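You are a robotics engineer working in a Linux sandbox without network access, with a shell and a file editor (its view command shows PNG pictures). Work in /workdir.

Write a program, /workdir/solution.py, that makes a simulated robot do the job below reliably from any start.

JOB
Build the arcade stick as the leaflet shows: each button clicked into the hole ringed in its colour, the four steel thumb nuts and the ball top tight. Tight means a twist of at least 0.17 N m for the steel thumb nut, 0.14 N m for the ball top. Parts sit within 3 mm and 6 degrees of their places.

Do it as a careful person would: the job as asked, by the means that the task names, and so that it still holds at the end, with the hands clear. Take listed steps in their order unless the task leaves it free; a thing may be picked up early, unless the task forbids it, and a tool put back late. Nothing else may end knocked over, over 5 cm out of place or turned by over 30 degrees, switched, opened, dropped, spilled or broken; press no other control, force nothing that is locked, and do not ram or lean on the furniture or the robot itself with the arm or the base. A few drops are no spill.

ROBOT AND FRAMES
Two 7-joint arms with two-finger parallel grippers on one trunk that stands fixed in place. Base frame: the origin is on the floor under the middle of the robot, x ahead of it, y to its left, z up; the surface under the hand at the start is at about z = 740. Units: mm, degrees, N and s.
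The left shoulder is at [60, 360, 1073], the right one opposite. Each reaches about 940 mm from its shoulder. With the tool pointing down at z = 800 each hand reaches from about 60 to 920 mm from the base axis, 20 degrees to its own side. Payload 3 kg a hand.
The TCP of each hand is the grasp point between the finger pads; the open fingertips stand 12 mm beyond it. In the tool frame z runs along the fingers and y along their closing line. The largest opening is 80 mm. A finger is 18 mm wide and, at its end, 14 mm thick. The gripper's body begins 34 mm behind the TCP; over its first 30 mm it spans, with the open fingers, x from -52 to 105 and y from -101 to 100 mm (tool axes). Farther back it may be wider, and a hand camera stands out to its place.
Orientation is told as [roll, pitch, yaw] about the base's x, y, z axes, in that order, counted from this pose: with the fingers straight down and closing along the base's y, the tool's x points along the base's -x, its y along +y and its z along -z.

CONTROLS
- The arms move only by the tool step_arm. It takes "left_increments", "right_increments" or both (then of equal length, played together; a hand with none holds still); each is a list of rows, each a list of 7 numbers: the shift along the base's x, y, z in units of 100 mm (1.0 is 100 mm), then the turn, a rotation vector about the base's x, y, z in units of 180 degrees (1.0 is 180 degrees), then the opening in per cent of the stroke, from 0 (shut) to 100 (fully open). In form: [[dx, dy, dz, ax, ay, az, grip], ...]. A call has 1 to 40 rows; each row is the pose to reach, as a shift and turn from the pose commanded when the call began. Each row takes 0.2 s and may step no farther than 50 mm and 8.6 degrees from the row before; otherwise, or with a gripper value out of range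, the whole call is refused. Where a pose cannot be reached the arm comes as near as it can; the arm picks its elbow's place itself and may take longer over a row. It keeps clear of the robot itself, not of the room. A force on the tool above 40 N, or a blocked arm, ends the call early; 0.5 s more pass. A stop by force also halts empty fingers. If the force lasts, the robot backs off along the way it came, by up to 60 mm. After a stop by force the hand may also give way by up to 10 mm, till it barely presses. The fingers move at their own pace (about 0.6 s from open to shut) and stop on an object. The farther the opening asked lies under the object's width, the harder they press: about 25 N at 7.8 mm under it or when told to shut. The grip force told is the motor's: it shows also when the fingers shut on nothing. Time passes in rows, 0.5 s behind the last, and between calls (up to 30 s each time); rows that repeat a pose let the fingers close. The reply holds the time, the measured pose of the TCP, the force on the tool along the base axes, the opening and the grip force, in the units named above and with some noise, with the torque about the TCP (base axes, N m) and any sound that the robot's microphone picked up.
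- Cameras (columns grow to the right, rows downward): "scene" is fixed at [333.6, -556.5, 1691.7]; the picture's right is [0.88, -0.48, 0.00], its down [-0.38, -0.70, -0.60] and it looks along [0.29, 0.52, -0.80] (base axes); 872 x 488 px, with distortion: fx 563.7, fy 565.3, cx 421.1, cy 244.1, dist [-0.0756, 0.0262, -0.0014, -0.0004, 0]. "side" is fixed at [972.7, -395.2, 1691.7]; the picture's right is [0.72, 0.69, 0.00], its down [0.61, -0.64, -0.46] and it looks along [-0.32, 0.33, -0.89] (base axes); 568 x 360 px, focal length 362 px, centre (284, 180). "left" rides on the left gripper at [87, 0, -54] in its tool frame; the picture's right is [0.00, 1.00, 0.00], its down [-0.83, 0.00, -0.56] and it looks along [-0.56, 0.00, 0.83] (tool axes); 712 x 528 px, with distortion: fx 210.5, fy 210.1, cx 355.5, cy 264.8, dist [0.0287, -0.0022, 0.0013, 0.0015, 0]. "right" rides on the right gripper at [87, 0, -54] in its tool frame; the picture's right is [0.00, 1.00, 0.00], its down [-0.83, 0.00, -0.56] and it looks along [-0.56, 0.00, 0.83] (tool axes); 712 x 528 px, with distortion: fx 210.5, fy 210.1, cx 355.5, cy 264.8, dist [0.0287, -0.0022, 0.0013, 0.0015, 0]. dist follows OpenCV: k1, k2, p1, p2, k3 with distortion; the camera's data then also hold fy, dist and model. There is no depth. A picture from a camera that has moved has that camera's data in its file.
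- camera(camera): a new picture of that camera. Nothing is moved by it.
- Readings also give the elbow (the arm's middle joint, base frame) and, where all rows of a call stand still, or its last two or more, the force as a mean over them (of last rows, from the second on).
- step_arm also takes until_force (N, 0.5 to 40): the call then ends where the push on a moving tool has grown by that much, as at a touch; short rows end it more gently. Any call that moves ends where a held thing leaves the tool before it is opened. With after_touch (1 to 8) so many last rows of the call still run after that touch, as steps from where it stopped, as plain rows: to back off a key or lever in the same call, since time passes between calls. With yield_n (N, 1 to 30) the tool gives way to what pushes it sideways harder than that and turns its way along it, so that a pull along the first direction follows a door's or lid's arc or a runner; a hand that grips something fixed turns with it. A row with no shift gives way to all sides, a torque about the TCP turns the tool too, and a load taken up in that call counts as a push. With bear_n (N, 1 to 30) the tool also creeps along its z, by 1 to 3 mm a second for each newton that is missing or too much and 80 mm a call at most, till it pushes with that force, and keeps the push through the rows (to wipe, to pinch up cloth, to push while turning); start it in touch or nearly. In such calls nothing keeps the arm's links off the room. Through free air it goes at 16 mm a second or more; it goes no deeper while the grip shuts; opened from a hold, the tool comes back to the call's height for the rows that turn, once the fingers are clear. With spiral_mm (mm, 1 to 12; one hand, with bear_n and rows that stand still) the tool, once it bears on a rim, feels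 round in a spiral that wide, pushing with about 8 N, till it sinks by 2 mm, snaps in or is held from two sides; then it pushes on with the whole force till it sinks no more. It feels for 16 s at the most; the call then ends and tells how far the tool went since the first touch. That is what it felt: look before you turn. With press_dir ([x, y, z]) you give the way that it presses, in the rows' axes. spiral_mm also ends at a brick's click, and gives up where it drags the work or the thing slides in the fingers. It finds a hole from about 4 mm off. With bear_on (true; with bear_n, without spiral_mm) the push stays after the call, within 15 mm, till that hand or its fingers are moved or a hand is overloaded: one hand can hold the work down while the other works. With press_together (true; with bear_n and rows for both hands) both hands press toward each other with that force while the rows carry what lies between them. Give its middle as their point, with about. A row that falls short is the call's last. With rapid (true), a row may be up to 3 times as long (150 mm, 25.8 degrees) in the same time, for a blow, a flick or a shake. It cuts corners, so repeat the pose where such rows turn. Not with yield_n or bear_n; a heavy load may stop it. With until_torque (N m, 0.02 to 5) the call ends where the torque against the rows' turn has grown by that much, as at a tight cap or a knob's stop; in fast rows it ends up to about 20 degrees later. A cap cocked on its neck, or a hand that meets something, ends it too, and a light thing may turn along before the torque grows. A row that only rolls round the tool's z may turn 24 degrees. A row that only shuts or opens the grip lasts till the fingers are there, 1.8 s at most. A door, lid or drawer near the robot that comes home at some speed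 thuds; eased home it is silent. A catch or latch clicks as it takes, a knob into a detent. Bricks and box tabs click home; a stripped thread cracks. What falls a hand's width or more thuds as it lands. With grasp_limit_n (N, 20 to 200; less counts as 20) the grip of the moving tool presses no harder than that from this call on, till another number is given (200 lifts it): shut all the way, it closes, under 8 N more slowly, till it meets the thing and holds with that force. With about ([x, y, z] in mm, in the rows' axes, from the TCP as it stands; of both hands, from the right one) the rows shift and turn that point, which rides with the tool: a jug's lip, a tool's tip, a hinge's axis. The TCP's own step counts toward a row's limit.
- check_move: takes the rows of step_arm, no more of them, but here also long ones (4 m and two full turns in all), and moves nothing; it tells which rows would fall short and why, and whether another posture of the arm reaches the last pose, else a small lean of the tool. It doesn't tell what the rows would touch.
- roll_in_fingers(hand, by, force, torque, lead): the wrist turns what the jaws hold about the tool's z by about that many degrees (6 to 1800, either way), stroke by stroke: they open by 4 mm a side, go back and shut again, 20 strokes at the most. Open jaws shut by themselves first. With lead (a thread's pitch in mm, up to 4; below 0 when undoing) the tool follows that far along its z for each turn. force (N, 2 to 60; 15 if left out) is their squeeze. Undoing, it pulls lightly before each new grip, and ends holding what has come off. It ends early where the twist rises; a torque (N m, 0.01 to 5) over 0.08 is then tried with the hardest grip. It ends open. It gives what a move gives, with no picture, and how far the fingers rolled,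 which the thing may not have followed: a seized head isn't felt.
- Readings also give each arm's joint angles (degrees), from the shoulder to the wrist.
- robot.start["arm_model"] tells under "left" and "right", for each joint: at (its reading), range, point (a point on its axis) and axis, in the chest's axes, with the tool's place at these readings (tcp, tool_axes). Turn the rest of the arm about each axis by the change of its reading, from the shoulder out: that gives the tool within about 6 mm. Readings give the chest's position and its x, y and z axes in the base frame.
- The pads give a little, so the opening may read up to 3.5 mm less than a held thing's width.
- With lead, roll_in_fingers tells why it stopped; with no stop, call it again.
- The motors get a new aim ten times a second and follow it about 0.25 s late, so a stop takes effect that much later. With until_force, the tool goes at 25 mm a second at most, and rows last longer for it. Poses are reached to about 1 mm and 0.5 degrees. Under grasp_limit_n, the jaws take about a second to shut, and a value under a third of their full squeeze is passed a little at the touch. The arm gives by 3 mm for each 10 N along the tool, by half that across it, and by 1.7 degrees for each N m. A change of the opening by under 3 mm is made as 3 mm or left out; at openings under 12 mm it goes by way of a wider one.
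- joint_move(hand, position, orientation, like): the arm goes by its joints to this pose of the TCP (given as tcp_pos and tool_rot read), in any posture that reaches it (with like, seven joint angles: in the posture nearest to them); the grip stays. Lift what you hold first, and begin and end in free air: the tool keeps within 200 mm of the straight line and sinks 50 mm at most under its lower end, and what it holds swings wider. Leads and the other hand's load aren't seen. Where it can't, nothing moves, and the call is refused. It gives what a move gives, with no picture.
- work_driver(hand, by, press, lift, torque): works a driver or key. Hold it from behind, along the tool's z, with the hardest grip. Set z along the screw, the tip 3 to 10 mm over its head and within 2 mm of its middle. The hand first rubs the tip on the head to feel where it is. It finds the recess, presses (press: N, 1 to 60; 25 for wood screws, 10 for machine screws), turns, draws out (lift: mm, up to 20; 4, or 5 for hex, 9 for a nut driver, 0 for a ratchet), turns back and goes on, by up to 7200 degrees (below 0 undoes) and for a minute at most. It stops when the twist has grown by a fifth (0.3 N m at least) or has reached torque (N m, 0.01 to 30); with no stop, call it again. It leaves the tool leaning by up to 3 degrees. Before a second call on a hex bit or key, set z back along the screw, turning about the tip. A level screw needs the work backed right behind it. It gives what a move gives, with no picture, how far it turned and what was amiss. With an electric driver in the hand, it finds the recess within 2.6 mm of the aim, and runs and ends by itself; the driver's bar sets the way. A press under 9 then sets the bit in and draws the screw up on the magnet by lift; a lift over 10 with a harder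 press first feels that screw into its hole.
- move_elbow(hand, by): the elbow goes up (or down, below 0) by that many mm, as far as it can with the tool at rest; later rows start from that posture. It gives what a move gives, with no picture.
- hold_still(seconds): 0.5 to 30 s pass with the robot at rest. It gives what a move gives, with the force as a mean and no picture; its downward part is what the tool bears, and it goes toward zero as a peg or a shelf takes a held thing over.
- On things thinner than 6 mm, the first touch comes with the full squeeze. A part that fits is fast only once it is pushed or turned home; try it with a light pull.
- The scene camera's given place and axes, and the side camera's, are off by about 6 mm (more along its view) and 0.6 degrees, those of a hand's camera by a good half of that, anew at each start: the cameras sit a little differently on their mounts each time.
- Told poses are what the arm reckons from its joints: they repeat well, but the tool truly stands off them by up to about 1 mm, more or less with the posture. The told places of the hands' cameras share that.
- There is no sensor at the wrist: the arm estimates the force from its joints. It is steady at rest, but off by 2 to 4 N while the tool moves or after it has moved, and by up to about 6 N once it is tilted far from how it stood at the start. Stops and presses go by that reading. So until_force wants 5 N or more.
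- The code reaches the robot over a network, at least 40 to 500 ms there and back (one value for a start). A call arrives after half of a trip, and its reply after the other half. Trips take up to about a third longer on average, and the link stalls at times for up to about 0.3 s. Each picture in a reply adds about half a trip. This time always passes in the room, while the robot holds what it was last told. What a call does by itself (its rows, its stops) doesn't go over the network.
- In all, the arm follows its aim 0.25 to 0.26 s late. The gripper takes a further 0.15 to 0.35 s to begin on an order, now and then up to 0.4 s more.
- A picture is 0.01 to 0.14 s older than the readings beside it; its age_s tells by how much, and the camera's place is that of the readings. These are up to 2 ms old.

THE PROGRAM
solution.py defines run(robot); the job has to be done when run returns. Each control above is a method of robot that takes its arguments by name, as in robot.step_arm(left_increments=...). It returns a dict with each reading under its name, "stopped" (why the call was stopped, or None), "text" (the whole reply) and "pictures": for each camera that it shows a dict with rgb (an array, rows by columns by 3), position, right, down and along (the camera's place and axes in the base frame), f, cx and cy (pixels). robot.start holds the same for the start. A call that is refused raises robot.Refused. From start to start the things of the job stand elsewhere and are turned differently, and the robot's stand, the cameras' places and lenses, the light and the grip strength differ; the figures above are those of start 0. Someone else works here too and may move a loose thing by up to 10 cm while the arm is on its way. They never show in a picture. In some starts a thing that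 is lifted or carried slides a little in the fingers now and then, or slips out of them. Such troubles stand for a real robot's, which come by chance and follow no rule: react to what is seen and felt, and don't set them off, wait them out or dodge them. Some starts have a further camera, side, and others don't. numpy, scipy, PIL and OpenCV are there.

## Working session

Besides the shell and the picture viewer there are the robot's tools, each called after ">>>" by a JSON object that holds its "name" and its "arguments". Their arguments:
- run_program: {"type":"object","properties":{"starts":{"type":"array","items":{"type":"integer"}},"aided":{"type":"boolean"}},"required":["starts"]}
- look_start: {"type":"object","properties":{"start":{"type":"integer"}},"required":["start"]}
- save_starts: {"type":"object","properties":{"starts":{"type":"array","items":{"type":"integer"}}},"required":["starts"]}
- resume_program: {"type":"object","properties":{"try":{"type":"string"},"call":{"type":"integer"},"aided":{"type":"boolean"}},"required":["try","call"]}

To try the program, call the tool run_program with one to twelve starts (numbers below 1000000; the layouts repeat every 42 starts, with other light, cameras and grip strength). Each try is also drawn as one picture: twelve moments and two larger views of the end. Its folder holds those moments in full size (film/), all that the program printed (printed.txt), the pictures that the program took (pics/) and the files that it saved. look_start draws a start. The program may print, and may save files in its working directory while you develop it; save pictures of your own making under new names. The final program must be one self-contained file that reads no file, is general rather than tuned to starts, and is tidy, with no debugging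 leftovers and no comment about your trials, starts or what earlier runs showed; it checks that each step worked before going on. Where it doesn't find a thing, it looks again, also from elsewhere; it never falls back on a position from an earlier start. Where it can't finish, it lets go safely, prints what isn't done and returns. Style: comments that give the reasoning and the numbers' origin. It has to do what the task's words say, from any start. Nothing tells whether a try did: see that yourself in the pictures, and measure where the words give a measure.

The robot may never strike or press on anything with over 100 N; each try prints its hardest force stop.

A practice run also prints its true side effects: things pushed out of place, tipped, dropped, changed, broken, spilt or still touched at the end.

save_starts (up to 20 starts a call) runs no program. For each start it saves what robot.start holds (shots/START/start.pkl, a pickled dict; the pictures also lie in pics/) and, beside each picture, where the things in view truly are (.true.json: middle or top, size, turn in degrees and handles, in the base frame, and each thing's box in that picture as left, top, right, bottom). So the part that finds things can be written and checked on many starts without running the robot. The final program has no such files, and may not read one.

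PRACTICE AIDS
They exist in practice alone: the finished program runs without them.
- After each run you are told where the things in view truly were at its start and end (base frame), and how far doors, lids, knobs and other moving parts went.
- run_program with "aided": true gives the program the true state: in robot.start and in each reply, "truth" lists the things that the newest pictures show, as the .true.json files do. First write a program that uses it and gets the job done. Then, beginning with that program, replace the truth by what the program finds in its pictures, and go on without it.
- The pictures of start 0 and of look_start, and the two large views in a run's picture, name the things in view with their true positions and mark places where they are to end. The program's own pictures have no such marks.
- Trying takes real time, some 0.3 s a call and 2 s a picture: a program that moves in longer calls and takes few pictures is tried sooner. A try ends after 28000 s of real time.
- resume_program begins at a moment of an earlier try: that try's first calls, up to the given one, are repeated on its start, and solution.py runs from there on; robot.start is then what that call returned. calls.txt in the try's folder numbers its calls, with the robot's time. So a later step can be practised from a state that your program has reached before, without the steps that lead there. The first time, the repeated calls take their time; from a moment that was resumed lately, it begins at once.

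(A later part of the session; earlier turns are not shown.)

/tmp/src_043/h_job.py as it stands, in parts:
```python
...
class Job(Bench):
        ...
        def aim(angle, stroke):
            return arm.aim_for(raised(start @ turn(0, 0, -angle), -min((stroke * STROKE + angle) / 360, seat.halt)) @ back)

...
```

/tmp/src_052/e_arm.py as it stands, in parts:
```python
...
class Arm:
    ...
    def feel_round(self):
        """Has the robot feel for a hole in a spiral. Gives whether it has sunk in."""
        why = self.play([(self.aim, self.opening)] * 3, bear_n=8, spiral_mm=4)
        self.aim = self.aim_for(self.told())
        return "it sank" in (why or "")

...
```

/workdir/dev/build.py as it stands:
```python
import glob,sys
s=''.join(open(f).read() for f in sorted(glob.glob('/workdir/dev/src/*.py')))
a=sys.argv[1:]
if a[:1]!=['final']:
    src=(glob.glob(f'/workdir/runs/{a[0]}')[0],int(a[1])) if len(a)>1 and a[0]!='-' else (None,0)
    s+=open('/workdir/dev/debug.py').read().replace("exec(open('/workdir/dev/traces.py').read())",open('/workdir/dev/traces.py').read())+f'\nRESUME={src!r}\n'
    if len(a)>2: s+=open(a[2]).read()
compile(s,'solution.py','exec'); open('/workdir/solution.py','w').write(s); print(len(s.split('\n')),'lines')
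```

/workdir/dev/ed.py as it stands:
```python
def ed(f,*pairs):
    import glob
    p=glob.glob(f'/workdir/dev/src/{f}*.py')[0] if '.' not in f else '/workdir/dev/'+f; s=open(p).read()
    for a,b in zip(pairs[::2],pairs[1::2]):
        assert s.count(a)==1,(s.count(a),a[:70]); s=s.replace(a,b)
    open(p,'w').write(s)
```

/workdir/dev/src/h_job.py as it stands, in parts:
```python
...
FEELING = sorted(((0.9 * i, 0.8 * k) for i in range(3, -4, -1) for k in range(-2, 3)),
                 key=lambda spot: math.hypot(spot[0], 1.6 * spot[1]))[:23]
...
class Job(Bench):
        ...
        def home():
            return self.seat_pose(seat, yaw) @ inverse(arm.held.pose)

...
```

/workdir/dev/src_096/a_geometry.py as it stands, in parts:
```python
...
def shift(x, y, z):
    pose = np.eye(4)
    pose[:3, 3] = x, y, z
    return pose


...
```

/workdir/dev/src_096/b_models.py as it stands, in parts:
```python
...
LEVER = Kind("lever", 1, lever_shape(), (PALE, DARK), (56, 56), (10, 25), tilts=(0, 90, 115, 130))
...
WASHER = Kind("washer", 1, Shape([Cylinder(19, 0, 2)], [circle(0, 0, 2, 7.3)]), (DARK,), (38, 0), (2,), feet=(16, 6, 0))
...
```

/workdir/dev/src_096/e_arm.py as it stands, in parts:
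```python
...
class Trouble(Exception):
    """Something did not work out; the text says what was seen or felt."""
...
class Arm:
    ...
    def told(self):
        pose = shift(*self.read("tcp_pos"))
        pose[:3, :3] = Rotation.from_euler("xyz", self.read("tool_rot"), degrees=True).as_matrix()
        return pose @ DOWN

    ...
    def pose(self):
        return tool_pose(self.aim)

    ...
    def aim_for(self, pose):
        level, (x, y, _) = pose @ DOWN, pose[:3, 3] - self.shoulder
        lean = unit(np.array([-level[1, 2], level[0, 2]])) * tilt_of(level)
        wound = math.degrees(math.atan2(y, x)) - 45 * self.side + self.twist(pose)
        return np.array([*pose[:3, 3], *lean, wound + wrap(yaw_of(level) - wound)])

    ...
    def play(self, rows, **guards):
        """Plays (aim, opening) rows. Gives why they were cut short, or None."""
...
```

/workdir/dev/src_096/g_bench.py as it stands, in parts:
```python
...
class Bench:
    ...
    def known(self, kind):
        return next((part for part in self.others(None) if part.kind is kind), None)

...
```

```bash
cd /workdir/dev; cat x70.py; grep -n "def play" -A40 src/*.py; grep -n "def aim_for" -A14 src/*.py; grep -n "def mount" -A70 src/h_job.py
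```

```text
_lower=Job.lower
def lower(self,arm,seat,home):
    if seat.kind is not WASHER: return _lower(self,arm,seat,home)
    for off in ((0,0),(2,0),(0,2),(0,-2),(-1,0)):
        tool=home@shift(*off,0)
        arm.move(at_height(arm.pose,home[2,3]+seat.entry+4),pace=8)
        arm.settle(raised(tool,seat.entry+4))
        h=seat.halt+arm.touch(raised(tool,seat.halt),6,2)
        print('off',off,'touch at',round(h,1),pp(arm.told()))
        if h>10:
            why=arm.play([(arm.aim,arm.opening)]*2,bear_n=5,spiral_mm=4); arm.aim=arm.aim_for(arm.told())
            print('  ',why,'|',pp(arm.told()),round(arm.told()[2,3]-home[2,3],1),arm.read('contact_force'),arm.read('grip_width'),arm.reply['text'][:300].replace('\n',' '))
        arm.glide([at_height(arm.pose,home[2,3]+seat.entry+HOVER)],3,until_force=15)
        v=arm.look(); 
        self.check_held(arm,v); print('   held',arm.held.pose[:3,3],round(tilt_of(arm.held.pose@DOWN),1))
    raise Done('x')
Job.lower=lower
src/e_arm.py:131:    def play(self, rows, **guards):
src/e_arm.py-132-        """Plays (aim, opening) rows. Gives why they were cut short, or None."""
src/e_arm.py-133-        for first in range(0, len(rows), 40):
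src/e_arm.py-134-            batch = rows[first:first + 40]
src/e_arm.py-135-            self.order("step_arm", **self.steps(batch), **guards)
src/e_arm.py-136-            self.aim, self.opening = batch[-1]
src/e_arm.py-137-            why = self.reply["stopped"] or ("out of reach" if "out of reach" in self.reply["text"] else "")
src/e_arm.py-138-            if why:
src/e_arm.py-139-                self.aim = self.aim_for(self.told())
src/e_arm.py-140-                self.fell_short |= why == "out of reach"
src/e_arm.py-141-            if self.held and (LOST in why or self.read("grip_width") < self.held_width / 2):
src/e_arm.py-142-                name, self.held = self.held.kind.name, None
src/e_arm.py-143-                raise Trouble(f"the {name} has slipped out of the fingers")
src/e_arm.py-144-            if why:
src/e_arm.py-145-                return why
src/e_arm.py-146-        return None
src/e_arm.py-147-
src/e_arm.py-148-    def rows_to(self, poses, pace, start=None):
src/e_arm.py-149-        """Rows of at most pace mm and 8.4 degrees."""
src/e_arm.py-150-        rows, start = [], self.aim if start is None else start
src/e_arm.py-151-        for end in map(self.aim_for, poses):
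src/e_arm.py-152-            way = end - start
src/e_arm.py-153-            count = math.ceil(max(np.linalg.norm(way[:3]) / pace, (np.linalg.norm(way[3:5]) + abs(way[5])) / 8.4))
src/e_arm.py-154-            rows += [start + way * (k + 1) / count for k in range(count)]
src/e_arm.py-155-            start = end
src/e_arm.py-156-        return rows or [start]
src/e_arm.py-157-
src/e_arm.py-158-    def glide(self, poses, pace, opening=None, rest=0, **guards):
src/e_arm.py-159-        """Goes by these poses, and stands still for rest rows. Gives why it was cut short, or None."""
src/e_arm.py-160-        aims = self.rows_to(poses, pace)
src/e_arm.py-161-        return self.play([(aim, self.opening if opening is None else opening) for aim in aims + aims[-1:] * rest], **guards)
src/e_arm.py-162-
src/e_arm.py-163-    def move(self, *poses, opening=None, pace=40.0, rest=0):
src/e_arm.py-164-        """Goes through free air, where nothing should stop it."""
src/e_arm.py-165-        why = self.glide(poses, pace, opening, rest)
src/e_arm.py-166-        if why and LOST in why and len(poses) == 1:     # told late, of a part that was let go on purpose
src/e_arm.py-167-            self.move(*poses, opening=opening, pace=pace, rest=rest)
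src/e_arm.py-168-        elif why:
src/e_arm.py-169-            raise Trouble(f"the {self.name} arm was stopped on its way: {why}")
src/e_arm.py-170-
src/e_arm.py-171-    def lift_elbow(self):
src/e_arm.py:86:    def aim_for(self, pose):
src/e_arm.py-87-        level, (x, y, _) = pose @ DOWN, pose[:3, 3] - self.shoulder
src/e_arm.py-88-        lean = unit(np.array([-level[1, 2], level[0, 2]])) * tilt_of(level)
src/e_arm.py-89-        wound = math.degrees(math.atan2(y, x)) - 45 * self.side + self.twist(pose)
src/e_arm.py-90-        return np.array([*pose[:3, 3], *lean, wound + wrap(yaw_of(level) - wound)])
src/e_arm.py-91-
src/e_arm.py-92-    def overreach(self, pose):
src/e_arm.py-93-        """Below 0 where the arm should get there, with fingers and wrist clear of where the other one is parked.
src/e_arm.py-94-        A tool that leans outward straightens the wrist, which then runs into its ends."""
src/e_arm.py-95-        across = -pose[1, 3] * self.side + max(0, 207 * pose[1, 2] * self.side)
src/e_arm.py-96-        return max(self.stretch(pose) - REACH, abs(self.twist(pose)) - YAW_PLAY - 8, across - 250,
src/e_arm.py-97-                   min(tilt_of(pose @ DOWN) - 3, 10 - self.bend(pose)))
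src/e_arm.py-98-
src/e_arm.py-99-    def can_follow(self, poses):
src/e_arm.py-100-        """Asks the robot, which knows its joints' ends, whether a whole way is in reach."""
66:    def mount(self, seat):
67-        """Fetches a part, sets it in at its seat and checks that it is there."""
68-        fall = seat.halt if seat.kind is WASHER else 0
69-        grasp = self.fetch(seat.kind, [raised(self.seat_pose(seat, yaw), fall) for yaw in seat.yaws])
70-        arm, yaw = grasp.arm, yaw_of(inverse(self.built[0].pose) @ grasp.target)
71-        if seat.kind is PANEL and not self.known(PANEL_REST):
72-            self.fixtures.append(Part(PANEL_REST, grasp.part.pose))
73-        if seat.twist:      # begin with the wrist wound back as far as it goes
74-            yaw += YAW_PLAY - 2 - arm.twist(grasp.target @ grasp.hold)
75-
76-        def home():
77-            return self.seat_pose(seat, yaw) @ inverse(arm.held.pose)
78-
79-        on_shaft = seat.kind in (SLEEVE, WASHER, BALL)
80-        if seat.kind is not PANEL:      # the panel hides the case, which was located just before
81-            view = self.peer(arm, home(), PEER_Z - 15)
82-            self.check_held(arm, view)
83-            self.locate(view, arm)
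84-            if on_shaft:
85-                self.locate_shaft(view, arm)
86-        self.travel(arm, raised(home(), seat.entry + HOVER))
87-        view = arm.look()
88-        self.check_held(arm, view)
89-        if on_shaft:
90-            self.locate_shaft(view, arm)
91-        arm.heard, clicks = "", seat.kind.name.endswith("button")
92-        if seat.twist:
93-            self.screw(arm, seat, home())
94-        else:
95-            self.lower(arm, seat, home())
96-            if clicks:
97-                self.click(arm, home())
98-            self.let_go(arm, grasp.opening)
99-        self.built.append(Part(seat.kind, self.seat_pose(seat, yaw)))
100-        if not clicks:      # a click is the better proof: a flange hardly stands out from a ring of its own colour
101-            self.check_seated(arm)
102-
103-    def check_held(self, arm, view):
104-        """Measures how far the held part has slid down; a thin plate may also tip between the pads."""
105-        held, flat = arm.held, arm.held.kind in (PANEL, BOARD, WASHER)
106-        spread, reach = ((0.3, 0.2, 2, 2, 2, 0.5), 6) if flat else ((0.05, 0.05, 1, 0, 0, 0), 2.5)
107-        tries = [fit(held.shape, shift(*-slid * view.tool[2, :3]) @ held.pose, [view.from_tool()], spread, reach)
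108-                 for slid in np.arange(0, 9, 1.5)]
109-        pose, score = max(tries, key=lambda pair: pair[1] - 0.03 * np.linalg.norm((pair[0] - held.pose)[:3, 3]))
110-        if score < (0.35 if flat else 0.2):     # a small glossy part mirrors what is round it
111-            raise Trouble(f"the {held.kind.name} has shifted in the fingers")
112-        held.pose = pose
113-
114-    def lower(self, arm, seat, home):
115-        """Lets the held part down to where it halts, and feels round where it lands on an edge."""
116-        height, enough = seat.entry + 2, seat.halt + min(5, (seat.entry - seat.halt) / 2)
117-        end = seat.halt - (0 if seat.kind is WASHER else 4)
118-        for x, y in FEELING:
119-            tool = home @ shift(x, y, 0)
120-            arm.move(at_height(arm.pose, home[2, 3] + height + 2), pace=8)
121-            arm.settle(raised(tool, height + 2))
122-            height = end + arm.touch(raised(tool, end), seat.push, 1 if height - end < 16 else 2)
123-            if height < enough:
124-                return
125-        raise Trouble(f"the {seat.kind.name} does not go in")
126-
127-    def click(self, arm, home):
128-        """Pushes a button home. Its catches take at about 10 N, so the touch before may have done it."""
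129-        for force in (18, 28):
130-            arm.glide([at_height(arm.pose, home[2, 3] - 12)], 1.5, until_force=force)
131-            if "snap" in arm.heard:
132-                return
133-        raise Trouble("no click was heard")
134-
135-    def start_thread(self, arm, seat, home, far):
136-        """Sets the held part on its thread under a light push, which is 2.5 mm of the arm's give, and rubs
```

```bash
cd /workdir/dev; sed -n 1,58p src/h_job.py; grep -n "def touch" -A22 src/e_arm.py; grep -n "def let_go" -A22 src/*.py; grep -n "Seat(WASHER" src/*.py; grep -n "Seat(SLEEVE" src/*.py
```

```text
# ---------------------------------------------------------------- the job

PANEL_Z = RIM_Z + PANEL_TOP
LEVER_Z = 6.0
TIP_Z = LEVER_Z + SHAFT_TOP
HOVER = 20.0        # from this high a held part doesn't hide its place from the camera
STROKE = 13 * 23    # degrees, in rows of 23: what the wrist can turn with some range to spare
RUBS = (1, 3.8, 5.5)    # how far a nut is rubbed on its stud, try by try; the widest covers any error of sight

# Where to try next when a part lands on an edge, in the tool's frame. The fingers centre it along y;
# along x, which is the camera's line of sight, it is known less well.
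FEELING = sorted(((0.9 * i, 0.8 * k) for i in range(3, -4, -1) for k in range(-2, 3)),
                 key=lambda spot: math.hypot(spot[0], 1.6 * spot[1]))[:23]


@dataclasses.dataclass(eq=False)
class Seat:
    """A part's place, in the case's frame."""
    kind: Kind
    place: tuple
    entry: float            # height over the seat at which the part may first touch something
    halt: float = 0.0       # height at which lowering ends: on a thread or on catches, or to let the part fall
    yaws: tuple = ANY_YAW   # the turns that are as good
    push: float = 6.0       # what it is lowered with; more lets a chamfer draw it in from farther off
    twist: float = 0.0      # what it is screwed down with
    squeeze: float = 200.0  # the grip's limit for that, at which the fingers slip before the thread suffers


class Job(Bench):
    def __init__(self, robot):
        super().__init__(robot)
        self.rings = {}
        self.doubts = []        # what was done, but could not be checked

    def locate(self, view, arm):
        """Fits the case, or the panel once that covers it, and moves all that is built with it."""
        base = next((part for part in self.built if part.kind is PANEL), self.built[0])
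        screens = [part for part in self.built if part.kind not in (CASE, PANEL)]
        if arm.held:
            screens.append(Part(arm.held.kind, view.tool @ arm.held.pose))
        # The two cameras may differ by 2 mm in height, and at a wrong height the rim's inner edge fits too.
        tries = [fit(base.shape, slide(base.shape, raised(base.pose, height), [view], 6, screens), [view],
                     (2, 2, 1, 0, 0, 1), 4, screens) for height in (0, -2, 2)]
        pose, found = max(tries, key=lambda pair: pair[1] - 0.015 * abs((pair[0] - base.pose)[2, 3]))
        if found < 0.35:
            raise Trouble(f"the {base.kind.name} is not where it was")
        moved = upright(*pose[:3, 3], yaw_of(pose)) @ inverse(base.pose)
        for part in self.built:
            part.pose = moved @ part.pose

    def seat_pose(self, seat, yaw):
        pose = self.built[0].pose @ upright(*seat.place, yaw)
        if seat.place[:2] == LEVER_HOLE and seat.kind is not LEVER:
            pose[:2, 3] = self.known(LEVER).pose[:2, 3]
        return pose

198:    def touch(self, pose, force=6.0, pace=1.0):
199-        """Goes toward a pose till it meets something. Gives how much of the way is left.
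200-
201-        The joints' friction alone sometimes stops it, so a stop counts only when it comes again.
202-        """
203-        before = math.inf
204-        while True:
205-            why = self.glide([pose], pace, until_force=force)
206-            left = float((pose[:3, 3] - self.told()[:3, 3]) @ pose[:3, 2])
207-            if not why or left < 1 or left > before - 0.7:
208-                return left
209-            before = left
210-
211-    def rise(self, z):
212-        """Goes straight up by feel. Gives False where something holds it back."""
213-        top = self.drawn_in(at_height(self.pose, z), REACH)
214-        return z <= self.aim[2] or "force" not in (self.glide([top], 5, until_force=15) or "")
215-
216-    def grip(self, opening, **limit):
217-        """Moves the fingers alone, and gives the opening that they come to."""
218-        self.play([(self.aim, opening)] * 4, **limit)
219-        return float(self.read("grip_width"))
220-
src/g_bench.py:423:    def let_go(self, arm, opening):
src/g_bench.py-424-        part, arm.held = Part(arm.held.kind, arm.told() @ arm.held.pose), None
src/g_bench.py-425-        arm.move(at_height(arm.pose, arm.told()[2, 3] + 0.5), opening=opening, rest=3)
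src/g_bench.py-426-        return part
src/g_bench.py-427-
src/g_bench.py-428-    def put_down(self, arm, tool, opening, foot=TABLE_Z):
src/g_bench.py-429-        self.travel(arm, raised(tool, 45))
src/g_bench.py-430-        arm.move(raised(tool, 16), pace=8)
src/g_bench.py-431-        arm.touch(raised(tool, -8))
src/g_bench.py-432-        part = self.let_go(arm, opening)
src/g_bench.py-433-        if tilt_of(part.pose) < 15:
src/g_bench.py-434-            self.loose.append(Part(part.kind, upright(*part.pose[:2, 3], foot, yaw_of(part.pose))))
src/g_bench.py-435-        elif part.kind is BALL:
src/g_bench.py-436-            self.loose.append(part)
src/g_bench.py-437-        else:
src/g_bench.py-438-            self.seek(*part.middle[:2])
src/g_bench.py-439-
src/g_bench.py-440-    def back_out(self, arm):
src/g_bench.py-441-        """Rises over everything before it goes anywhere: what it holds may be on the shaft. Where that is caught, it lets go."""
src/g_bench.py-442-        for _ in range(2):
src/g_bench.py-443-            if arm.held is None:
src/g_bench.py-444-                arm.grip(min(80, max(arm.opening, float(arm.read("grip_width")) + 8)))
src/g_bench.py-445-            if arm.rise(TRAVEL_Z):
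src/h_job.py:281:        self.insist(Seat(WASHER, (*LEVER_HOLE, PANEL_Z), TIP_Z - PANEL_Z, 4))
src/h_job.py:280:        self.insist(Seat(SLEEVE, (*LEVER_HOLE, 43.6), TIP_Z - 43.6))
```

```bash
cd /workdir/dev; PYTHONPATH=. python3 - <<'E'
from ed import ed
ed('h', '''        for x, y in FEELING:
            tool = home @ shift(x, y, 0)
''', '''        for count, (x, y) in enumerate(FEELING):
            tool = home @ shift(x, y, 0)
''')
ed('h', '''            if height < enough:
                return
        raise Trouble(f"the {seat.kind.name} does not go in")
''', '''            if height >= enough and seat.kind is WASHER and count % 3 == 1:     # it has no chamfer to draw it in
                height = arm.feel_round() - home[2, 3]
                if height < enough:     # where it sank tells the shaft's place better than sight did
                    self.known(LEVER).pose[:2, 3] = (arm.told() @ arm.held.pose)[:2, 3]
            if height < enough:
                return
        raise Trouble(f"the {seat.kind.name} does not go in")
''')
ed('e', '''    def rise(self, z):
''', '''    def feel_round(self):
        """Slides in a spiral on what it touches, lightly, till it sinks. Gives the height that it ends at."""
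        self.play([(self.aim, self.opening)] * 2, bear_n=5, spiral_mm=4)
        self.aim = self.aim_for(self.told())
        return float(self.aim[2])

    def rise(self, z):
''')
E
sed -n 60,92p src/e_arm.py; python3 build.py 096_start191 669
```

```text
        pose[:3, :3] = Rotation.from_euler("xyz", self.read("tool_rot"), degrees=True).as_matrix()
        return pose @ DOWN

    @property
    def pose(self):
        return tool_pose(self.aim)

    def to_shoulder(self, pose):
        """From the wrist, across the tool and back along it. The wrist lies 207 behind the TCP and 88 off its axis."""
        x, y, z = (self.shoulder - pose[:3, 3]) @ pose[:3, :3]
        return math.hypot(x, y) - 88, -z - 207

    def stretch(self, pose):
        return math.hypot(*self.to_shoulder(pose))

    def bend(self, pose):
        """The sixth joint's reading with the elbow up, from the triangle of upper arm (326) and forearm (393)."""
        (across, back), far = self.to_shoulder(pose), min(max(self.stretch(pose), 70), REACH)
        return 78 - math.degrees(math.acos((393 ** 2 + far ** 2 - 326 ** 2) / (2 * 393 * far)) + math.atan2(back, across))

    def twist(self, pose):
        """About how far the last joint is from the middle of its range. The forearm is taken to
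        come from the shoulder's side, and to slope down the more the elbow is bent."""
        x, y, _ = (self.shoulder + UP * 2 * max(0, REACH - self.stretch(pose)) - pose[:3, 3]) @ pose[:3, :3]
        return wrap(math.degrees(math.atan2(y, x)) + 45 * self.side)

    def aim_for(self, pose):
        level, (x, y, _) = pose @ DOWN, pose[:3, 3] - self.shoulder
        lean = unit(np.array([-level[1, 2], level[0, 2]])) * tilt_of(level)
        wound = math.degrees(math.atan2(y, x)) - 45 * self.side + self.twist(pose)
        return np.array([*pose[:3, 3], *lean, wound + wrap(yaw_of(level) - wound)])

    def overreach(self, pose):
2384 lines
```

>>> {"name": "resume_program", "arguments": {"try": "096_start191", "call": 669}}

```text
start 191: the program ran to its end; ended at 1566 s after 70 calls; force stops 0; side effects: none; picture: runs/098_start191/film.png
truly, at the start (base frame, mm): lever unit middle [735.0, 173.0, 780.0], turned -87.0 degrees; encoder board middle [740.0, 47.0, 761.0], turned -92.0 degrees; shaft sleeve middle [729.0, 240.0, 757.0], turned 139.0 degrees; dust washer middle [736.0, -64.0, 757.0], turned -92.0 degrees; control panel middle [542.0, 293.0, 768.0], turned -4.0 degrees; steel thumb nut middle [573.0, -305.0, 746.0], turned 152.0 degrees; steel thumb nut middle [753.0, -146.0, 746.0], turned 177.0 degrees; steel thumb nut middle [407.0, 28.0, 746.0], turned -40.0 degrees; steel thumb nut middle [641.0, -137.0, 746.0], turned 155.0 degrees; red arcade button middle [478.0, -114.0, 755.0], turned 168.0 degrees; yellow arcade button middle [622.0, -190.0, 755.0], turned 0.0 degrees; blue arcade button middle [545.0, -181.0, 755.0], turned -166.0 degrees; white arcade button middle [693.0, -357.0, 755.0], turned 32.0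 degrees; blue arcade button middle [510.0, -314.0, 755.0], turned 161.0 degrees; white arcade button middle [755.0, -200.0, 755.0], turned 6.0 degrees; red arcade button middle [471.0, -243.0, 755.0], turned 82.0 degrees
truly, at the end (base frame, mm): lever unit middle [592.0, 125.0, 786.0], turned -90.0 degrees; shaft sleeve middle [593.0, 125.0, 801.0], turned 57.0 degrees; dust washer middle [592.0, 125.0, 791.0], turned -32.0 degrees; control panel middle [595.0, 49.0, 788.0], turned -91.0 degrees; steel thumb nut middle [526.0, -61.0, 796.0], turned -68.0 degrees; steel thumb nut middle [660.0, -64.0, 796.0], turned -126.0 degrees; steel thumb nut middle [530.0, 163.0, 796.0], turned 36.0 degrees; steel thumb nut middle [664.0, 160.0, 796.0], turned -79.0 degrees; red arcade button middle [576.0, -9.0, 784.0], turned 17.0 degrees; yellow arcade button middle [615.0, 29.0, 784.0], turned 44.0 degrees; blue arcade button middle [566.0, 67.0, 784.0], turned 147.0 degrees; white arcade button middle [577.0, 29.0, 784.0], turned 136.0 degrees; blue arcade button middle [614.0, -9.0, 784.0], turned -154.0 degrees; white arcade button middle [608.0, -47.0, 784.0], turned 46.0 degrees; red arcade button middle [604.0, 67.0, 784.0], turned 80.0 degrees; yellow arcade button middle [570.0, -47.0, 784.0], turned -48.0 degrees
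The arcade stick is built.
calls 740 real 178 cpu 43
```

```bash
cd /workdir/dev; cp -r src src_098; python3 build.py final; cd ..; python3 -m py_compile solution.py && wc -l solution.py; grep -n "open(\|pickle\|truth\|imwrite\|np.save\|x70\|Done\b" solution.py; grep -n "^import\|^from" solution.py; grep -n "print(" solution.py; python3 -m pyflakes solution.py 2>/dev/null
```

```text
2274 lines
2273 solution.py
7:import collections
8:import copy
9:import dataclasses
10:import functools
11:import itertools
12:import math
14:import cv2
15:import numpy as np
16:from scipy.ndimage import maximum_filter1d
17:from scipy.optimize import linear_sum_assignment
18:from scipy.spatial import KDTree
19:from scipy.spatial.transform import Rotation
2232:                print(f"{seat.kind.name}: {trouble}")
2255:                print(f"While withdrawing: {trouble}")
2269:        print(f"Stopped: {trouble}.")
2272:        print(f"Not sure: {doubt}.")
2273:    print(f"Not done, still to be set in: {', '.join(job.undone())}." if job.undone() else "The arcade stick is built.")
```

>>> {"name": "run_program", "arguments": {"starts": [200,201,202,203,204,205,206,207,208,209]}}

```text
start 200: the program ran to its end; ended at 1693 s after 775 calls; force stops 0; side effects: none; picture: runs/099_start200/film.png
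truly, at the start (base frame, mm): lever unit middle [740.0, 122.0, 780.0], turned -170.0 degrees; encoder board middle [742.0, 34.0, 760.0], turned 18.0 degrees; shaft sleeve middle [768.0, -36.0, 763.0], turned 39.0 degrees; dust washer middle [730.0, -106.0, 757.0], turned -93.0 degrees; control panel middle [631.0, 303.0, 768.0], turned 9.0 degrees; steel thumb nut middle [708.0, -296.0, 746.0], turned 34.0 degrees; steel thumb nut middle [573.0, -349.0, 746.0], turned 130.0 degrees; steel thumb nut middle [603.0, -300.0, 746.0], turned -85.0 degrees; steel thumb nut middle [668.0, -189.0, 746.0], turned -70.0 degrees; red arcade button middle [647.0, -243.0, 755.0], turned 164.0 degrees; yellow arcade button middle [552.0, -281.0, 755.0], turned -169.0 degrees; blue arcade button middle [655.0, -307.0, 755.0], turned 65.0 degrees; white arcade button middle [713.0, -348.0, 755.0], turned -17.0 degrees; blue arcade button middle [741.0, -234.0, 755.0], turned 120.0 degrees; white arcade button middle [864.0, -334.0, 755.0], turned 6.0 degrees; red arcade button middle [425.0, -167.0, 755.0], turned 94.0 degrees
truly, at the end (base frame, mm): lever unit middle [588.0, 75.0, 786.0], turned 180.0 degrees; encoder board middle [586.0, -47.0, 760.0], turned -91.0 degrees; shaft sleeve middle [588.0, 74.0, 801.0], turned -167.0 degrees; dust washer middle [588.0, 74.0, 791.0], turned -32.0 degrees; control panel middle [591.0, -2.0, 788.0], turned -91.0 degrees; steel thumb nut middle [522.0, -112.0, 796.0], turned 163.0 degrees; steel thumb nut middle [660.0, 109.0, 796.0], turned -88.0 degrees; steel thumb nut middle [526.0, 111.0, 796.0], turned 103.0 degrees; steel thumb nut middle [656.0, -115.0, 796.0], turned 165.0 degrees; red arcade button middle [571.0, -59.0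, 784.0], turned 147.0 degrees; yellow arcade button middle [610.0, -22.0, 784.0], turned -126.0 degrees; blue arcade button middle [609.0, -60.0, 784.0], turned 108.0 degrees; white arcade button middle [572.0, -21.0, 784.0], turned 87.0 degrees; blue arcade button middle [561.0, 17.0, 784.0], turned 73.0 degrees; white arcade button middle [603.0, -98.0, 784.0], turned 80.0 degrees; red arcade button middle [599.0, 16.0, 784.0], turned 78.0 degrees
The arcade stick is built.

start 201: the program ran to its end; ended at 1757 s after 825 calls; force stops 1, the hardest at 40 N; side effects: none; picture: runs/099_start201/film.png
truly, at the start (base frame, mm): lever unit middle [745.0, 154.0, 780.0], turned -114.0 degrees; encoder board middle [776.0, -177.0, 749.0], turned -71.0 degrees; shaft sleeve middle [458.0, 6.0, 757.0], turned -116.0 degrees; dust washer middle [745.0, -111.0, 757.0], turned -90.0 degrees; control panel middle [577.0, 310.0, 768.0], turned 4.0 degrees; steel thumb nut middle [586.0, -261.0, 746.0], turned 155.0 degrees; steel thumb nut middle [713.0, -335.0, 746.0], turned 101.0 degrees; steel thumb nut middle [665.0, -402.0, 746.0], turned 76.0 degrees; steel thumb nut middle [688.0, -189.0, 746.0], turned 154.0 degrees; red arcade button middle [623.0, -182.0, 755.0], turned 82.0 degrees; yellow arcade button middle [787.0, -263.0, 755.0], turned 103.0 degrees; blue arcade button middle [714.0, -421.0, 755.0], turned 100.0 degrees; white arcade button middle [391.0, -121.0, 755.0], turned 38.0 degrees; blue arcade button middle [381.0, -281.0, 755.0], turned -156.0 degrees; white arcade button middle [637.0, -308.0, 755.0], turned 1.0 degrees; red arcade button middle [415.0, -354.0, 755.0], turned -170.0 degrees
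truly, at the end (base frame, mm): lever unit middle [590.0, 71.0, 786.0], turned -179.0 degrees; encoder board middle [588.0, -50.0, 760.0], turned -90.0 degrees; shaft sleeve middle [591.0, 71.0, 801.0], turned -36.0 degrees; dust washer middle [590.0, 71.0, 791.0], turned -137.0 degrees; control panel middle [593.0, -5.0, 788.0], turned -90.0 degrees; steel thumb nut middle [661.0, 107.0, 796.0], turned -118.0 degrees; steel thumb nut middle [525.0, -116.0, 796.0], turned -115.0 degrees; steel thumb nut middle [527.0, 108.0, 796.0], turned -54.0 degrees; steel thumb nut middle [659.0, -117.0, 796.0], turned 28.0 degrees; red arcade button middle [575.0, -63.0, 784.0], turned 35.0 degrees; yellow arcade button middle [568.0, -101.0, 784.0], turned 132.0 degrees; blue arcade button middle [613.0, -63.0, 784.0], turned 145.0 degrees; white arcade button middle [606.0, -101.0, 784.0], turned 82.0 degrees; blue arcade button middle [563.0, 13.0, 784.0], turned 160.0 degrees; white arcade button middle [575.0, -25.0, 784.0], turned 105.0 degrees; red arcade button middle [601.0, 13.0, 784.0], turned -154.0 degrees
board: the fingers read 11.2 mm on the board
The arcade stick is built.

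start 202: the program ran to its end; ended at 1414 s after 684 calls; force stops 1, the hardest at 40 N; side effects: none; picture: runs/099_start202/film.png
truly, at the start (base frame, mm): lever unit middle [749.0, 218.0, 780.0], turned 64.0 degrees; encoder board middle [727.0, 6.0, 752.0], turned -81.0 degrees; shaft sleeve middle [648.0, -148.0, 757.0], turned -127.0 degrees; dust washer middle [757.0, -46.0, 757.0], turned -92.0 degrees; control panel middle [570.0, 394.0, 768.0], turned 10.0 degrees; steel thumb nut middle [527.0, -65.0, 746.0], turned -49.0 degrees; steel thumb nut middle [603.0, -77.0, 746.0], turned 20.0 degrees; steel thumb nut middle [412.0, 27.0, 746.0], turned 145.0 degrees; steel thumb nut middle [769.0, -133.0, 746.0], turned 128.0 degrees; red arcade button middle [593.0, -212.0, 755.0], turned 177.0 degrees; yellow arcade button middle [453.0, 95.0, 755.0], turned -63.0 degrees; blue arcade button middle [451.0, -247.0, 755.0], turned 85.0 degrees; white arcade button middle [536.0, -132.0, 755.0], turned 9.0 degrees; blue arcade button middle [452.0, -104.0, 755.0], turned -100.0 degrees; white arcade button middle [710.0, -220.0, 755.0], turned -146.0 degrees; red arcade button middle [523.0, -196.0, 755.0], turned 167.0 degrees
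truly, at the end (base frame, mm): lever unit middle [589.0, 176.0, 786.0], turned 0.0 degrees; encoder board middle [588.0, 55.0, 760.0], turned -91.0 degrees; shaft sleeve middle [589.0, 176.0, 801.0], turned -81.0 degrees; dust washer middle [588.0, 176.0, 791.0], turned -34.0 degrees; control panel middle [592.0, 101.0, 788.0], turned -90.0 degrees; steel thumb nut middle [659.0, -12.0, 796.0], turned 83.0 degrees; steel thumb nut middle [660.0, 212.0, 796.0], turned 163.0 degrees; steel thumb nut middle [526.0, 212.0, 796.0], turned -163.0 degrees; steel thumb nut middle [525.0, -12.0, 796.0], turned -51.0 degrees; red arcade button middle [574.0, 43.0, 784.0], turned -102.0 degrees; yellow arcade button middle [612.0, 81.0, 784.0], turned -123.0 degrees; blue arcade button middle [562.0, 119.0, 784.0], turned -155.0 degrees; white arcade button middle [574.0, 81.0, 784.0], turned 84.0 degrees; blue arcade button middle [612.0, 43.0, 784.0], turned -100.0 degrees; white arcade button middle [606.0, 5.0, 784.0], turned -102.0 degrees; red arcade button middle [600.0, 119.0, 784.0], turned -178.0 degrees
black button: the black button has slipped out of the fingers
The arcade stick is built.

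start 203: the program ran to its end; ended at 1525 s after 734 calls; force stops 0; side effects: none; picture: runs/099_start203/film.png
truly, at the start (base frame, mm): lever unit middle [737.0, 238.0, 780.0], turned -92.0 degrees; encoder board middle [762.0, 58.0, 761.0], turned -89.0 degrees; shaft sleeve middle [561.0, -285.0, 757.0], turned 45.0 degrees; dust washer middle [764.0, -53.0, 757.0], turned -89.0 degrees; control panel middle [643.0, 392.0, 768.0], turned 5.0 degrees; steel thumb nut middle [483.0, -66.0, 746.0], turned 180.0 degrees; steel thumb nut middle [531.0, -333.0, 746.0], turned 88.0 degrees; steel thumb nut middle [712.0, -133.0, 746.0], turned -140.0 degrees; steel thumb nut middle [587.0, -220.0, 746.0], turned 2.0 degrees; red arcade button middle [638.0, -221.0, 755.0], turned 82.0 degrees; yellow arcade button middle [610.0, -64.0, 755.0], turned 85.0 degrees; blue arcade button middle [730.0, -255.0, 755.0], turned -94.0 degrees; white arcade button middle [468.0, -119.0, 755.0], turned -19.0 degrees; blue arcade button middle [544.0, -73.0, 755.0], turned -139.0 degrees; white arcade button middle [436.0, 91.0, 755.0], turned 88.0 degrees; red arcade button middle [680.0, -76.0, 755.0], turned 98.0 degrees
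truly, at the end (base frame, mm): lever unit middle [590.0, 175.0, 786.0], turned -90.0 degrees; encoder board middle [588.0, 54.0, 760.0], turned -90.0 degrees; shaft sleeve middle [590.0, 175.0, 801.0], turned 86.0 degrees; dust washer middle [590.0, 175.0, 791.0], turned -46.0 degrees; control panel middle [594.0, 99.0, 788.0], turned -91.0 degrees; steel thumb nut middle [662.0, 210.0, 796.0], turned 33.0 degrees; steel thumb nut middle [660.0, -14.0, 796.0], turned -91.0 degrees; steel thumb nut middle [528.0, 212.0, 796.0], turned 0.0 degrees; steel thumb nut middle [526.0, -12.0, 796.0], turned -167.0 degrees; red arcade button middle [602.0, 117.0, 784.0], turned 175.0 degrees; yellow arcade button middle [614.0, 79.0, 784.0], turned 99.0 degrees; blue arcade button middle [564.0, 118.0, 784.0], turned -140.0 degrees; white arcade button middle [576.0, 80.0, 784.0], turned 55.0 degrees; blue arcade button middle [613.0, 41.0, 784.0], turned -140.0 degrees; white arcade button middle [607.0, 3.0, 784.0], turned 27.0 degrees; red arcade button middle [575.0, 42.0, 784.0], turned -81.0 degrees
red button: the red button has slipped out of the fingers
The arcade stick is built.

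start 204: the program ran to its end; ended at 1658 s after 794 calls; force stops 0; side effects: none; picture: runs/099_start204/film.png
truly, at the start (base frame, mm): lever unit middle [804.0, 137.0, 780.0], turned -90.0 degrees; encoder board middle [797.0, 6.0, 761.0], turned 50.0 degrees; shaft sleeve middle [867.0, -386.0, 757.0], turned -44.0 degrees; dust washer middle [803.0, -106.0, 757.0], turned -93.0 degrees; control panel middle [697.0, 279.0, 768.0], turned -3.0 degrees; steel thumb nut middle [720.0, -175.0, 746.0], turned -173.0 degrees; steel thumb nut middle [726.0, -235.0, 746.0], turned 81.0 degrees; steel thumb nut middle [739.0, -277.0, 746.0], turned 9.0 degrees; steel thumb nut middle [583.0, -170.0, 746.0], turned 135.0 degrees; red arcade button middle [404.0, -228.0, 755.0], turned -5.0 degrees; yellow arcade button middle [508.0, 70.0, 755.0], turned 148.0 degrees; blue arcade button middle [768.0, -173.0, 755.0], turned -172.0 degrees; white arcade button middle [544.0, -264.0, 755.0], turned -49.0 degrees; blue arcade button middle [824.0, -170.0, 755.0], turned 6.0 degrees; white arcade button middle [490.0, -94.0, 755.0], turned 46.0 degrees; red arcade button middle [651.0, -213.0, 755.0], turned 122.0 degrees
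truly, at the end (base frame, mm): lever unit middle [640.0, 73.0, 786.0], turned -90.0 degrees; encoder board middle [638.0, -47.0, 760.0], turned -90.0 degrees; shaft sleeve middle [639.0, 73.0, 801.0], turned 130.0 degrees; dust washer middle [639.0, 73.0, 791.0], turned -153.0 degrees; control panel middle [644.0, -3.0, 788.0], turned -90.0 degrees; steel thumb nut middle [710.0, -115.0, 796.0], turned 41.0 degrees; steel thumb nut middle [576.0, -115.0, 796.0], turned 156.0 degrees; steel thumb nut middle [576.0, 109.0, 796.0], turned 129.0 degrees; steel thumb nut middle [710.0, 109.0, 796.0], turned -79.0 degrees; red arcade button middle [652.0, 15.0, 784.0], turned -5.0 degrees; yellow arcade button middle [620.0, -99.0, 784.0], turned 29.0 degrees; blue arcade button middle [614.0, 15.0, 784.0], turned -157.0 degrees; white arcade button middle [626.0, -23.0, 784.0], turned 41.0 degrees; blue arcade button middle [664.0, -61.0, 784.0], turned 97.0 degrees; white arcade button middle [658.0, -99.0, 784.0], turned 121.0 degrees; red arcade button middle [626.0, -61.0, 784.0], turned 92.0 degrees
thumb nut: the thumb nut has slipped out of the fingers
sleeve: the sleeve has slipped out of the fingers
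The arcade stick is built.

start 205: the program ran to its end; ended at 1469 s after 712 calls; force stops 0; side effects: none; picture: runs/099_start205/film.png
truly, at the start (base frame, mm): lever unit middle [758.0, 178.0, 780.0], turned -73.0 degrees; encoder board middle [741.0, 51.0, 761.0], turned 157.0 degrees; shaft sleeve middle [641.0, -138.0, 757.0], turned 114.0 degrees; dust washer middle [729.0, -35.0, 757.0], turned -90.0 degrees; control panel middle [560.0, 322.0, 768.0], turned 3.0 degrees; steel thumb nut middle [587.0, -223.0, 746.0], turned 107.0 degrees; steel thumb nut middle [872.0, -320.0, 746.0], turned -55.0 degrees; steel thumb nut middle [634.0, -261.0, 746.0], turned 56.0 degrees; steel thumb nut middle [694.0, -309.0, 746.0], turned 124.0 degrees; red arcade button middle [803.0, -343.0, 755.0], turned -153.0 degrees; yellow arcade button middle [761.0, -199.0, 755.0], turned 172.0 degrees; blue arcade button middle [404.0, -108.0, 755.0], turned 70.0 degrees; white arcade button middle [574.0, -174.0, 755.0], turned -82.0 degrees; blue arcade button middle [475.0, -202.0, 755.0], turned -49.0 degrees; white arcade button middle [621.0, -379.0, 755.0], turned -1.0 degrees; red arcade button middle [465.0, -269.0, 755.0], turned 178.0 degrees
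truly, at the end (base frame, mm): lever unit middle [595.0, 127.0, 786.0], turned -89.0 degrees; encoder board middle [592.0, 6.0, 760.0], turned -91.0 degrees; shaft sleeve middle [595.0, 127.0, 801.0], turned 81.0 degrees; dust washer middle [595.0, 128.0, 791.0], turned -32.0 degrees; control panel middle [598.0, 51.0, 788.0], turned -91.0 degrees; steel thumb nut middle [532.0, 164.0, 796.0], turned 23.0 degrees; steel thumb nut middle [663.0, -62.0, 796.0], turned 145.0 degrees; steel thumb nut middle [666.0, 162.0, 796.0], turned 160.0 degrees; steel thumb nut middle [529.0, -60.0, 796.0], turned -88.0 degrees; red arcade button middle [580.0, -7.0, 784.0], turned -64.0 degrees; yellow arcade button middle [618.0, 30.0, 784.0], turned -113.0 degrees; blue arcade button middle [618.0, -8.0, 784.0], turned 128.0 degrees; white arcade button middle [580.0, 31.0, 784.0], turned 4.0 degrees; blue arcade button middle [569.0, 69.0, 784.0], turned -90.0 degrees; white arcade button middle [611.0, -46.0, 784.0], turned 73.0 degrees; red arcade button middle [607.0, 68.0, 784.0], turned 177.0 degrees
thumb nut: the fingers read 0.0 mm on the thumb nut
The arcade stick is built.

start 206: the program ran to its end; ended at 1686 s after 833 calls; force stops 1, the hardest at 40 N; side effects: none; picture: runs/099_start206/film.png
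truly, at the start (base frame, mm): lever unit middle [732.0, 244.0, 780.0], turned 128.0 degrees; encoder board middle [747.0, 119.0, 761.0], turned -84.0 degrees; shaft sleeve middle [433.0, 73.0, 757.0], turned -159.0 degrees; dust washer middle [759.0, 8.0, 757.0], turned -84.0 degrees; control panel middle [705.0, 391.0, 768.0], turned 1.0 degrees; steel thumb nut middle [684.0, -159.0, 746.0], turned 172.0 degrees; steel thumb nut middle [665.0, -306.0, 746.0], turned -5.0 degrees; steel thumb nut middle [881.0, -275.0, 746.0], turned 70.0 degrees; steel thumb nut middle [769.0, -80.0, 746.0], turned -95.0 degrees; red arcade button middle [440.0, -113.0, 755.0], turned 102.0 degrees; yellow arcade button middle [458.0, -247.0, 755.0], turned -156.0 degrees; blue arcade button middle [634.0, -143.0, 755.0], turned -90.0 degrees; white arcade button middle [520.0, -121.0, 755.0], turned -178.0 degrees; blue arcade button middle [371.0, -125.0, 755.0], turned 82.0 degrees; white arcade button middle [513.0, -173.0, 755.0], turned -83.0 degrees; red arcade button middle [642.0, -73.0, 755.0], turned -88.0 degrees
truly, at the end (base frame, mm): lever unit middle [601.0, 192.0, 786.0], turned 88.0 degrees; encoder board middle [595.0, 70.0, 760.0], turned -93.0 degrees; shaft sleeve middle [601.0, 192.0, 801.0], turned 134.0 degrees; dust washer middle [601.0, 193.0, 791.0], turned -91.0 degrees; control panel middle [601.0, 115.0, 788.0], turned -92.0 degrees; steel thumb nut middle [540.0, 230.0, 796.0], turned -117.0 degrees; steel thumb nut middle [673.0, 224.0, 796.0], turned 160.0 degrees; steel thumb nut middle [663.0, 1.0, 796.0], turned 89.0 degrees; steel thumb nut middle [529.0, 7.0, 796.0], turned 59.0 degrees; red arcade button middle [610.0, 133.0,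 784.0], turned 85.0 degrees; yellow arcade button middle [620.0, 94.0, 784.0], turned -113.0 degrees; blue arcade button middle [572.0, 135.0, 784.0], turned -138.0 degrees; white arcade button middle [582.0, 96.0, 784.0], turned -105.0 degrees; blue arcade button middle [619.0, 57.0, 784.0], turned 94.0 degrees; white arcade button middle [611.0, 19.0, 784.0], turned -56.0 degrees; red arcade button middle [581.0, 58.0, 784.0], turned -45.0 degrees
ball top: the ball top has slipped out of the fingers
Stopped: no loose ball top is to be seen.
Not done, still to be set in: 1 x ball top.

start 207: the program ran to its end; ended at 2002 s after 870 calls; force stops 0; side effects: none; picture: runs/099_start207/film.png
truly, at the start (base frame, mm): lever unit middle [840.0, 78.0, 780.0], turned 28.0 degrees; encoder board middle [850.0, -30.0, 761.0], turned 151.0 degrees; shaft sleeve middle [836.0, -471.0, 757.0], turned -11.0 degrees; dust washer middle [845.0, -161.0, 757.0], turned -90.0 degrees; control panel middle [728.0, 257.0, 768.0], turned 12.0 degrees; steel thumb nut middle [710.0, -215.0, 746.0], turned 140.0 degrees; steel thumb nut middle [675.0, -376.0, 746.0], turned -116.0 degrees; steel thumb nut middle [738.0, -383.0, 746.0], turned 179.0 degrees; steel thumb nut middle [569.0, -347.0, 746.0], turned 49.0 degrees; red arcade button middle [701.0, -283.0, 755.0], turned -83.0 degrees; yellow arcade button middle [525.0, -125.0, 755.0], turned 79.0 degrees; blue arcade button middle [763.0, -261.0, 755.0], turned 84.0 degrees; white arcade button middle [842.0, -278.0, 755.0], turned 35.0 degrees; blue arcade button middle [618.0, -269.0, 755.0], turned -57.0 degrees; white arcade button middle [449.0, -134.0, 755.0], turned -115.0 degrees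; red arcade button middle [773.0, -335.0, 755.0], turned -109.0 degrees
truly, at the end (base frame, mm): lever unit middle [691.0, 27.0, 786.0], turned -1.0 degrees; encoder board middle [686.0, -94.0, 760.0], turned -91.0 degrees; shaft sleeve middle [691.0, 27.0, 801.0], turned 131.0 degrees; dust washer middle [692.0, 27.0, 791.0], turned -61.0 degrees; control panel middle [692.0, -49.0, 788.0], turned -92.0 degrees; steel thumb nut middle [756.0, -164.0, 796.0], turned -139.0 degrees; steel thumb nut middle [629.0, 64.0, 796.0], turned 125.0 degrees; steel thumb nut middle [763.0, 60.0, 796.0], turned 6.0 degrees; steel thumb nut middle [622.0, -159.0, 796.0], turned -174.0 degrees; red arcade button middle [673.0, -107.0, 784.0], turned -100.0 degrees; yellow arcade button middle [712.0, -70.0, 784.0], turned 153.0 degrees; blue arcade button middle [710.0, -108.0, 784.0], turned 99.0 degrees; white arcade button middle [703.0, -146.0, 784.0], turned 122.0 degrees; blue arcade button middle [663.0, -30.0, 784.0], turned -104.0 degrees; white arcade button middle [674.0, -69.0, 784.0], turned -43.0 degrees; red arcade button middle [701.0, -31.0, 784.0], turned -97.0 degrees
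The arcade stick is built.

start 208: the program ran to its end; ended at 2119 s after 997 calls; force stops 0; side effects: none; picture: runs/099_start208/film.png
truly, at the start (base frame, mm): lever unit middle [757.0, 64.0, 780.0], turned -76.0 degrees; encoder board middle [745.0, -78.0, 757.0], turned 7.0 degrees; shaft sleeve middle [371.0, -252.0, 757.0], turned 107.0 degrees; dust washer middle [741.0, -150.0, 757.0], turned -89.0 degrees; control panel middle [642.0, 226.0, 768.0], turned 14.0 degrees; steel thumb nut middle [724.0, -261.0, 746.0], turned 6.0 degrees; steel thumb nut middle [729.0, -380.0, 746.0], turned -85.0 degrees; steel thumb nut middle [436.0, -131.0, 746.0], turned -97.0 degrees; steel thumb nut middle [740.0, -315.0, 746.0], turned -150.0 degrees; red arcade button middle [649.0, -294.0, 755.0], turned 178.0 degrees; yellow arcade button middle [419.0, -309.0, 755.0], turned -5.0 degrees; blue arcade button middle [519.0, -401.0, 755.0], turned -29.0 degrees; white arcade button middle [576.0, -316.0, 755.0], turned 50.0 degrees; blue arcade button middle [651.0, -242.0, 755.0], turned -6.0 degrees; white arcade button middle [527.0, -214.0, 755.0], turned -75.0 degrees; red arcade button middle [403.0, -199.0, 755.0], turned -133.0 degrees
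truly, at the end (base frame, mm): lever unit middle [592.0, 23.0, 786.0], turned -89.0 degrees; encoder board middle [590.0, -97.0, 760.0], turned -90.0 degrees; shaft sleeve middle [592.0, 23.0, 801.0], turned 126.0 degrees; dust washer middle [592.0, 23.0, 791.0], turned -165.0 degrees; control panel middle [595.0, -53.0, 788.0], turned -91.0 degrees; steel thumb nut middle [663.0, 59.0, 796.0], turned -93.0 degrees; steel thumb nut middle [661.0, -165.0, 796.0], turned 80.0 degrees; steel thumb nut middle [529.0, 60.0, 796.0], turned -64.0 degrees; steel thumb nut middle [527.0, -164.0, 796.0], turned 58.0 degrees; red arcade button middle [576.0, -111.0, 784.0], turned 177.0 degrees; yellow arcade button middle [615.0, -74.0, 784.0], turned 39.0 degrees; blue arcade button middle [565.0, -35.0, 784.0], turned -60.0 degrees; white arcade button middle [577.0, -73.0, 784.0], turned 139.0 degrees; blue arcade button middle [614.0, -112.0, 784.0], turned -36.0 degrees; white arcade button middle [608.0, -150.0, 784.0], turned -61.0 degrees; red arcade button middle [603.0, -36.0, 784.0], turned -149.0 degrees
thumb nut: the thumb nut has slipped out of the fingers
sleeve: the sleeve has slipped out of the fingers
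washer: the washer does not go in
The arcade stick is built.

start 209: the program ran to its end; ended at 1548 s after 763 calls; force stops 0; side effects: none; picture: runs/099_start209/film.png
truly, at the start (base frame, mm): lever unit middle [754.0, 152.0, 780.0], turned -27.0 degrees; encoder board middle [720.0, -135.0, 752.0], turned -91.0 degrees; shaft sleeve middle [609.0, -259.0, 757.0], turned 76.0 degrees; dust washer middle [750.0, -122.0, 757.0], turned -90.0 degrees; control panel middle [537.0, 279.0, 768.0], turned -22.0 degrees; steel thumb nut middle [525.0, -234.0, 746.0], turned 40.0 degrees; steel thumb nut middle [545.0, -377.0, 746.0], turned 106.0 degrees; steel thumb nut middle [623.0, -423.0, 746.0], turned -50.0 degrees; steel thumb nut middle [769.0, -214.0, 746.0], turned -140.0 degrees; red arcade button middle [660.0, -280.0, 755.0], turned 65.0 degrees; yellow arcade button middle [442.0, -189.0, 755.0], turned -164.0 degrees; blue arcade button middle [391.0, 16.0, 755.0], turned -123.0 degrees; white arcade button middle [591.0, -212.0, 755.0], turned -34.0 degrees; blue arcade button middle [377.0, -289.0, 755.0], turned -143.0 degrees; white arcade button middle [646.0, -348.0, 755.0], turned 168.0 degrees; red arcade button middle [711.0, -219.0, 755.0], turned -13.0 degrees
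truly, at the end (base frame, mm): lever unit middle [588.0, 73.0, 786.0], turned -89.0 degrees; encoder board middle [586.0, -47.0, 760.0], turned -91.0 degrees; shaft sleeve middle [588.0, 73.0, 801.0], turned 94.0 degrees; dust washer middle [588.0, 73.0, 791.0], turned -136.0 degrees; control panel middle [591.0, -2.0, 788.0], turned -91.0 degrees; steel thumb nut middle [660.0, 108.0, 796.0], turned -169.0 degrees; steel thumb nut middle [523.0, -114.0, 796.0], turned -96.0 degrees; steel thumb nut middle [657.0, -116.0, 796.0], turned 83.0 degrees; steel thumb nut middle [526.0, 110.0, 796.0], turned 62.0 degrees; red arcade button middle [572.0, -60.0, 784.0], turned 94.0 degrees; yellow arcade button middle [566.0, -98.0, 784.0], turned 166.0 degrees; blue arcade button middle [610.0, -60.0, 784.0], turned -123.0 degrees; white arcade button middle [604.0, -98.0, 784.0], turned -4.0 degrees; blue arcade button middle [561.0, 16.0, 784.0], turned 171.0 degrees; white arcade button middle [573.0, -22.0, 784.0], turned -88.0 degrees; red arcade button middle [599.0, 16.0, 784.0], turned -29.0 degrees
The arcade stick is built.
```

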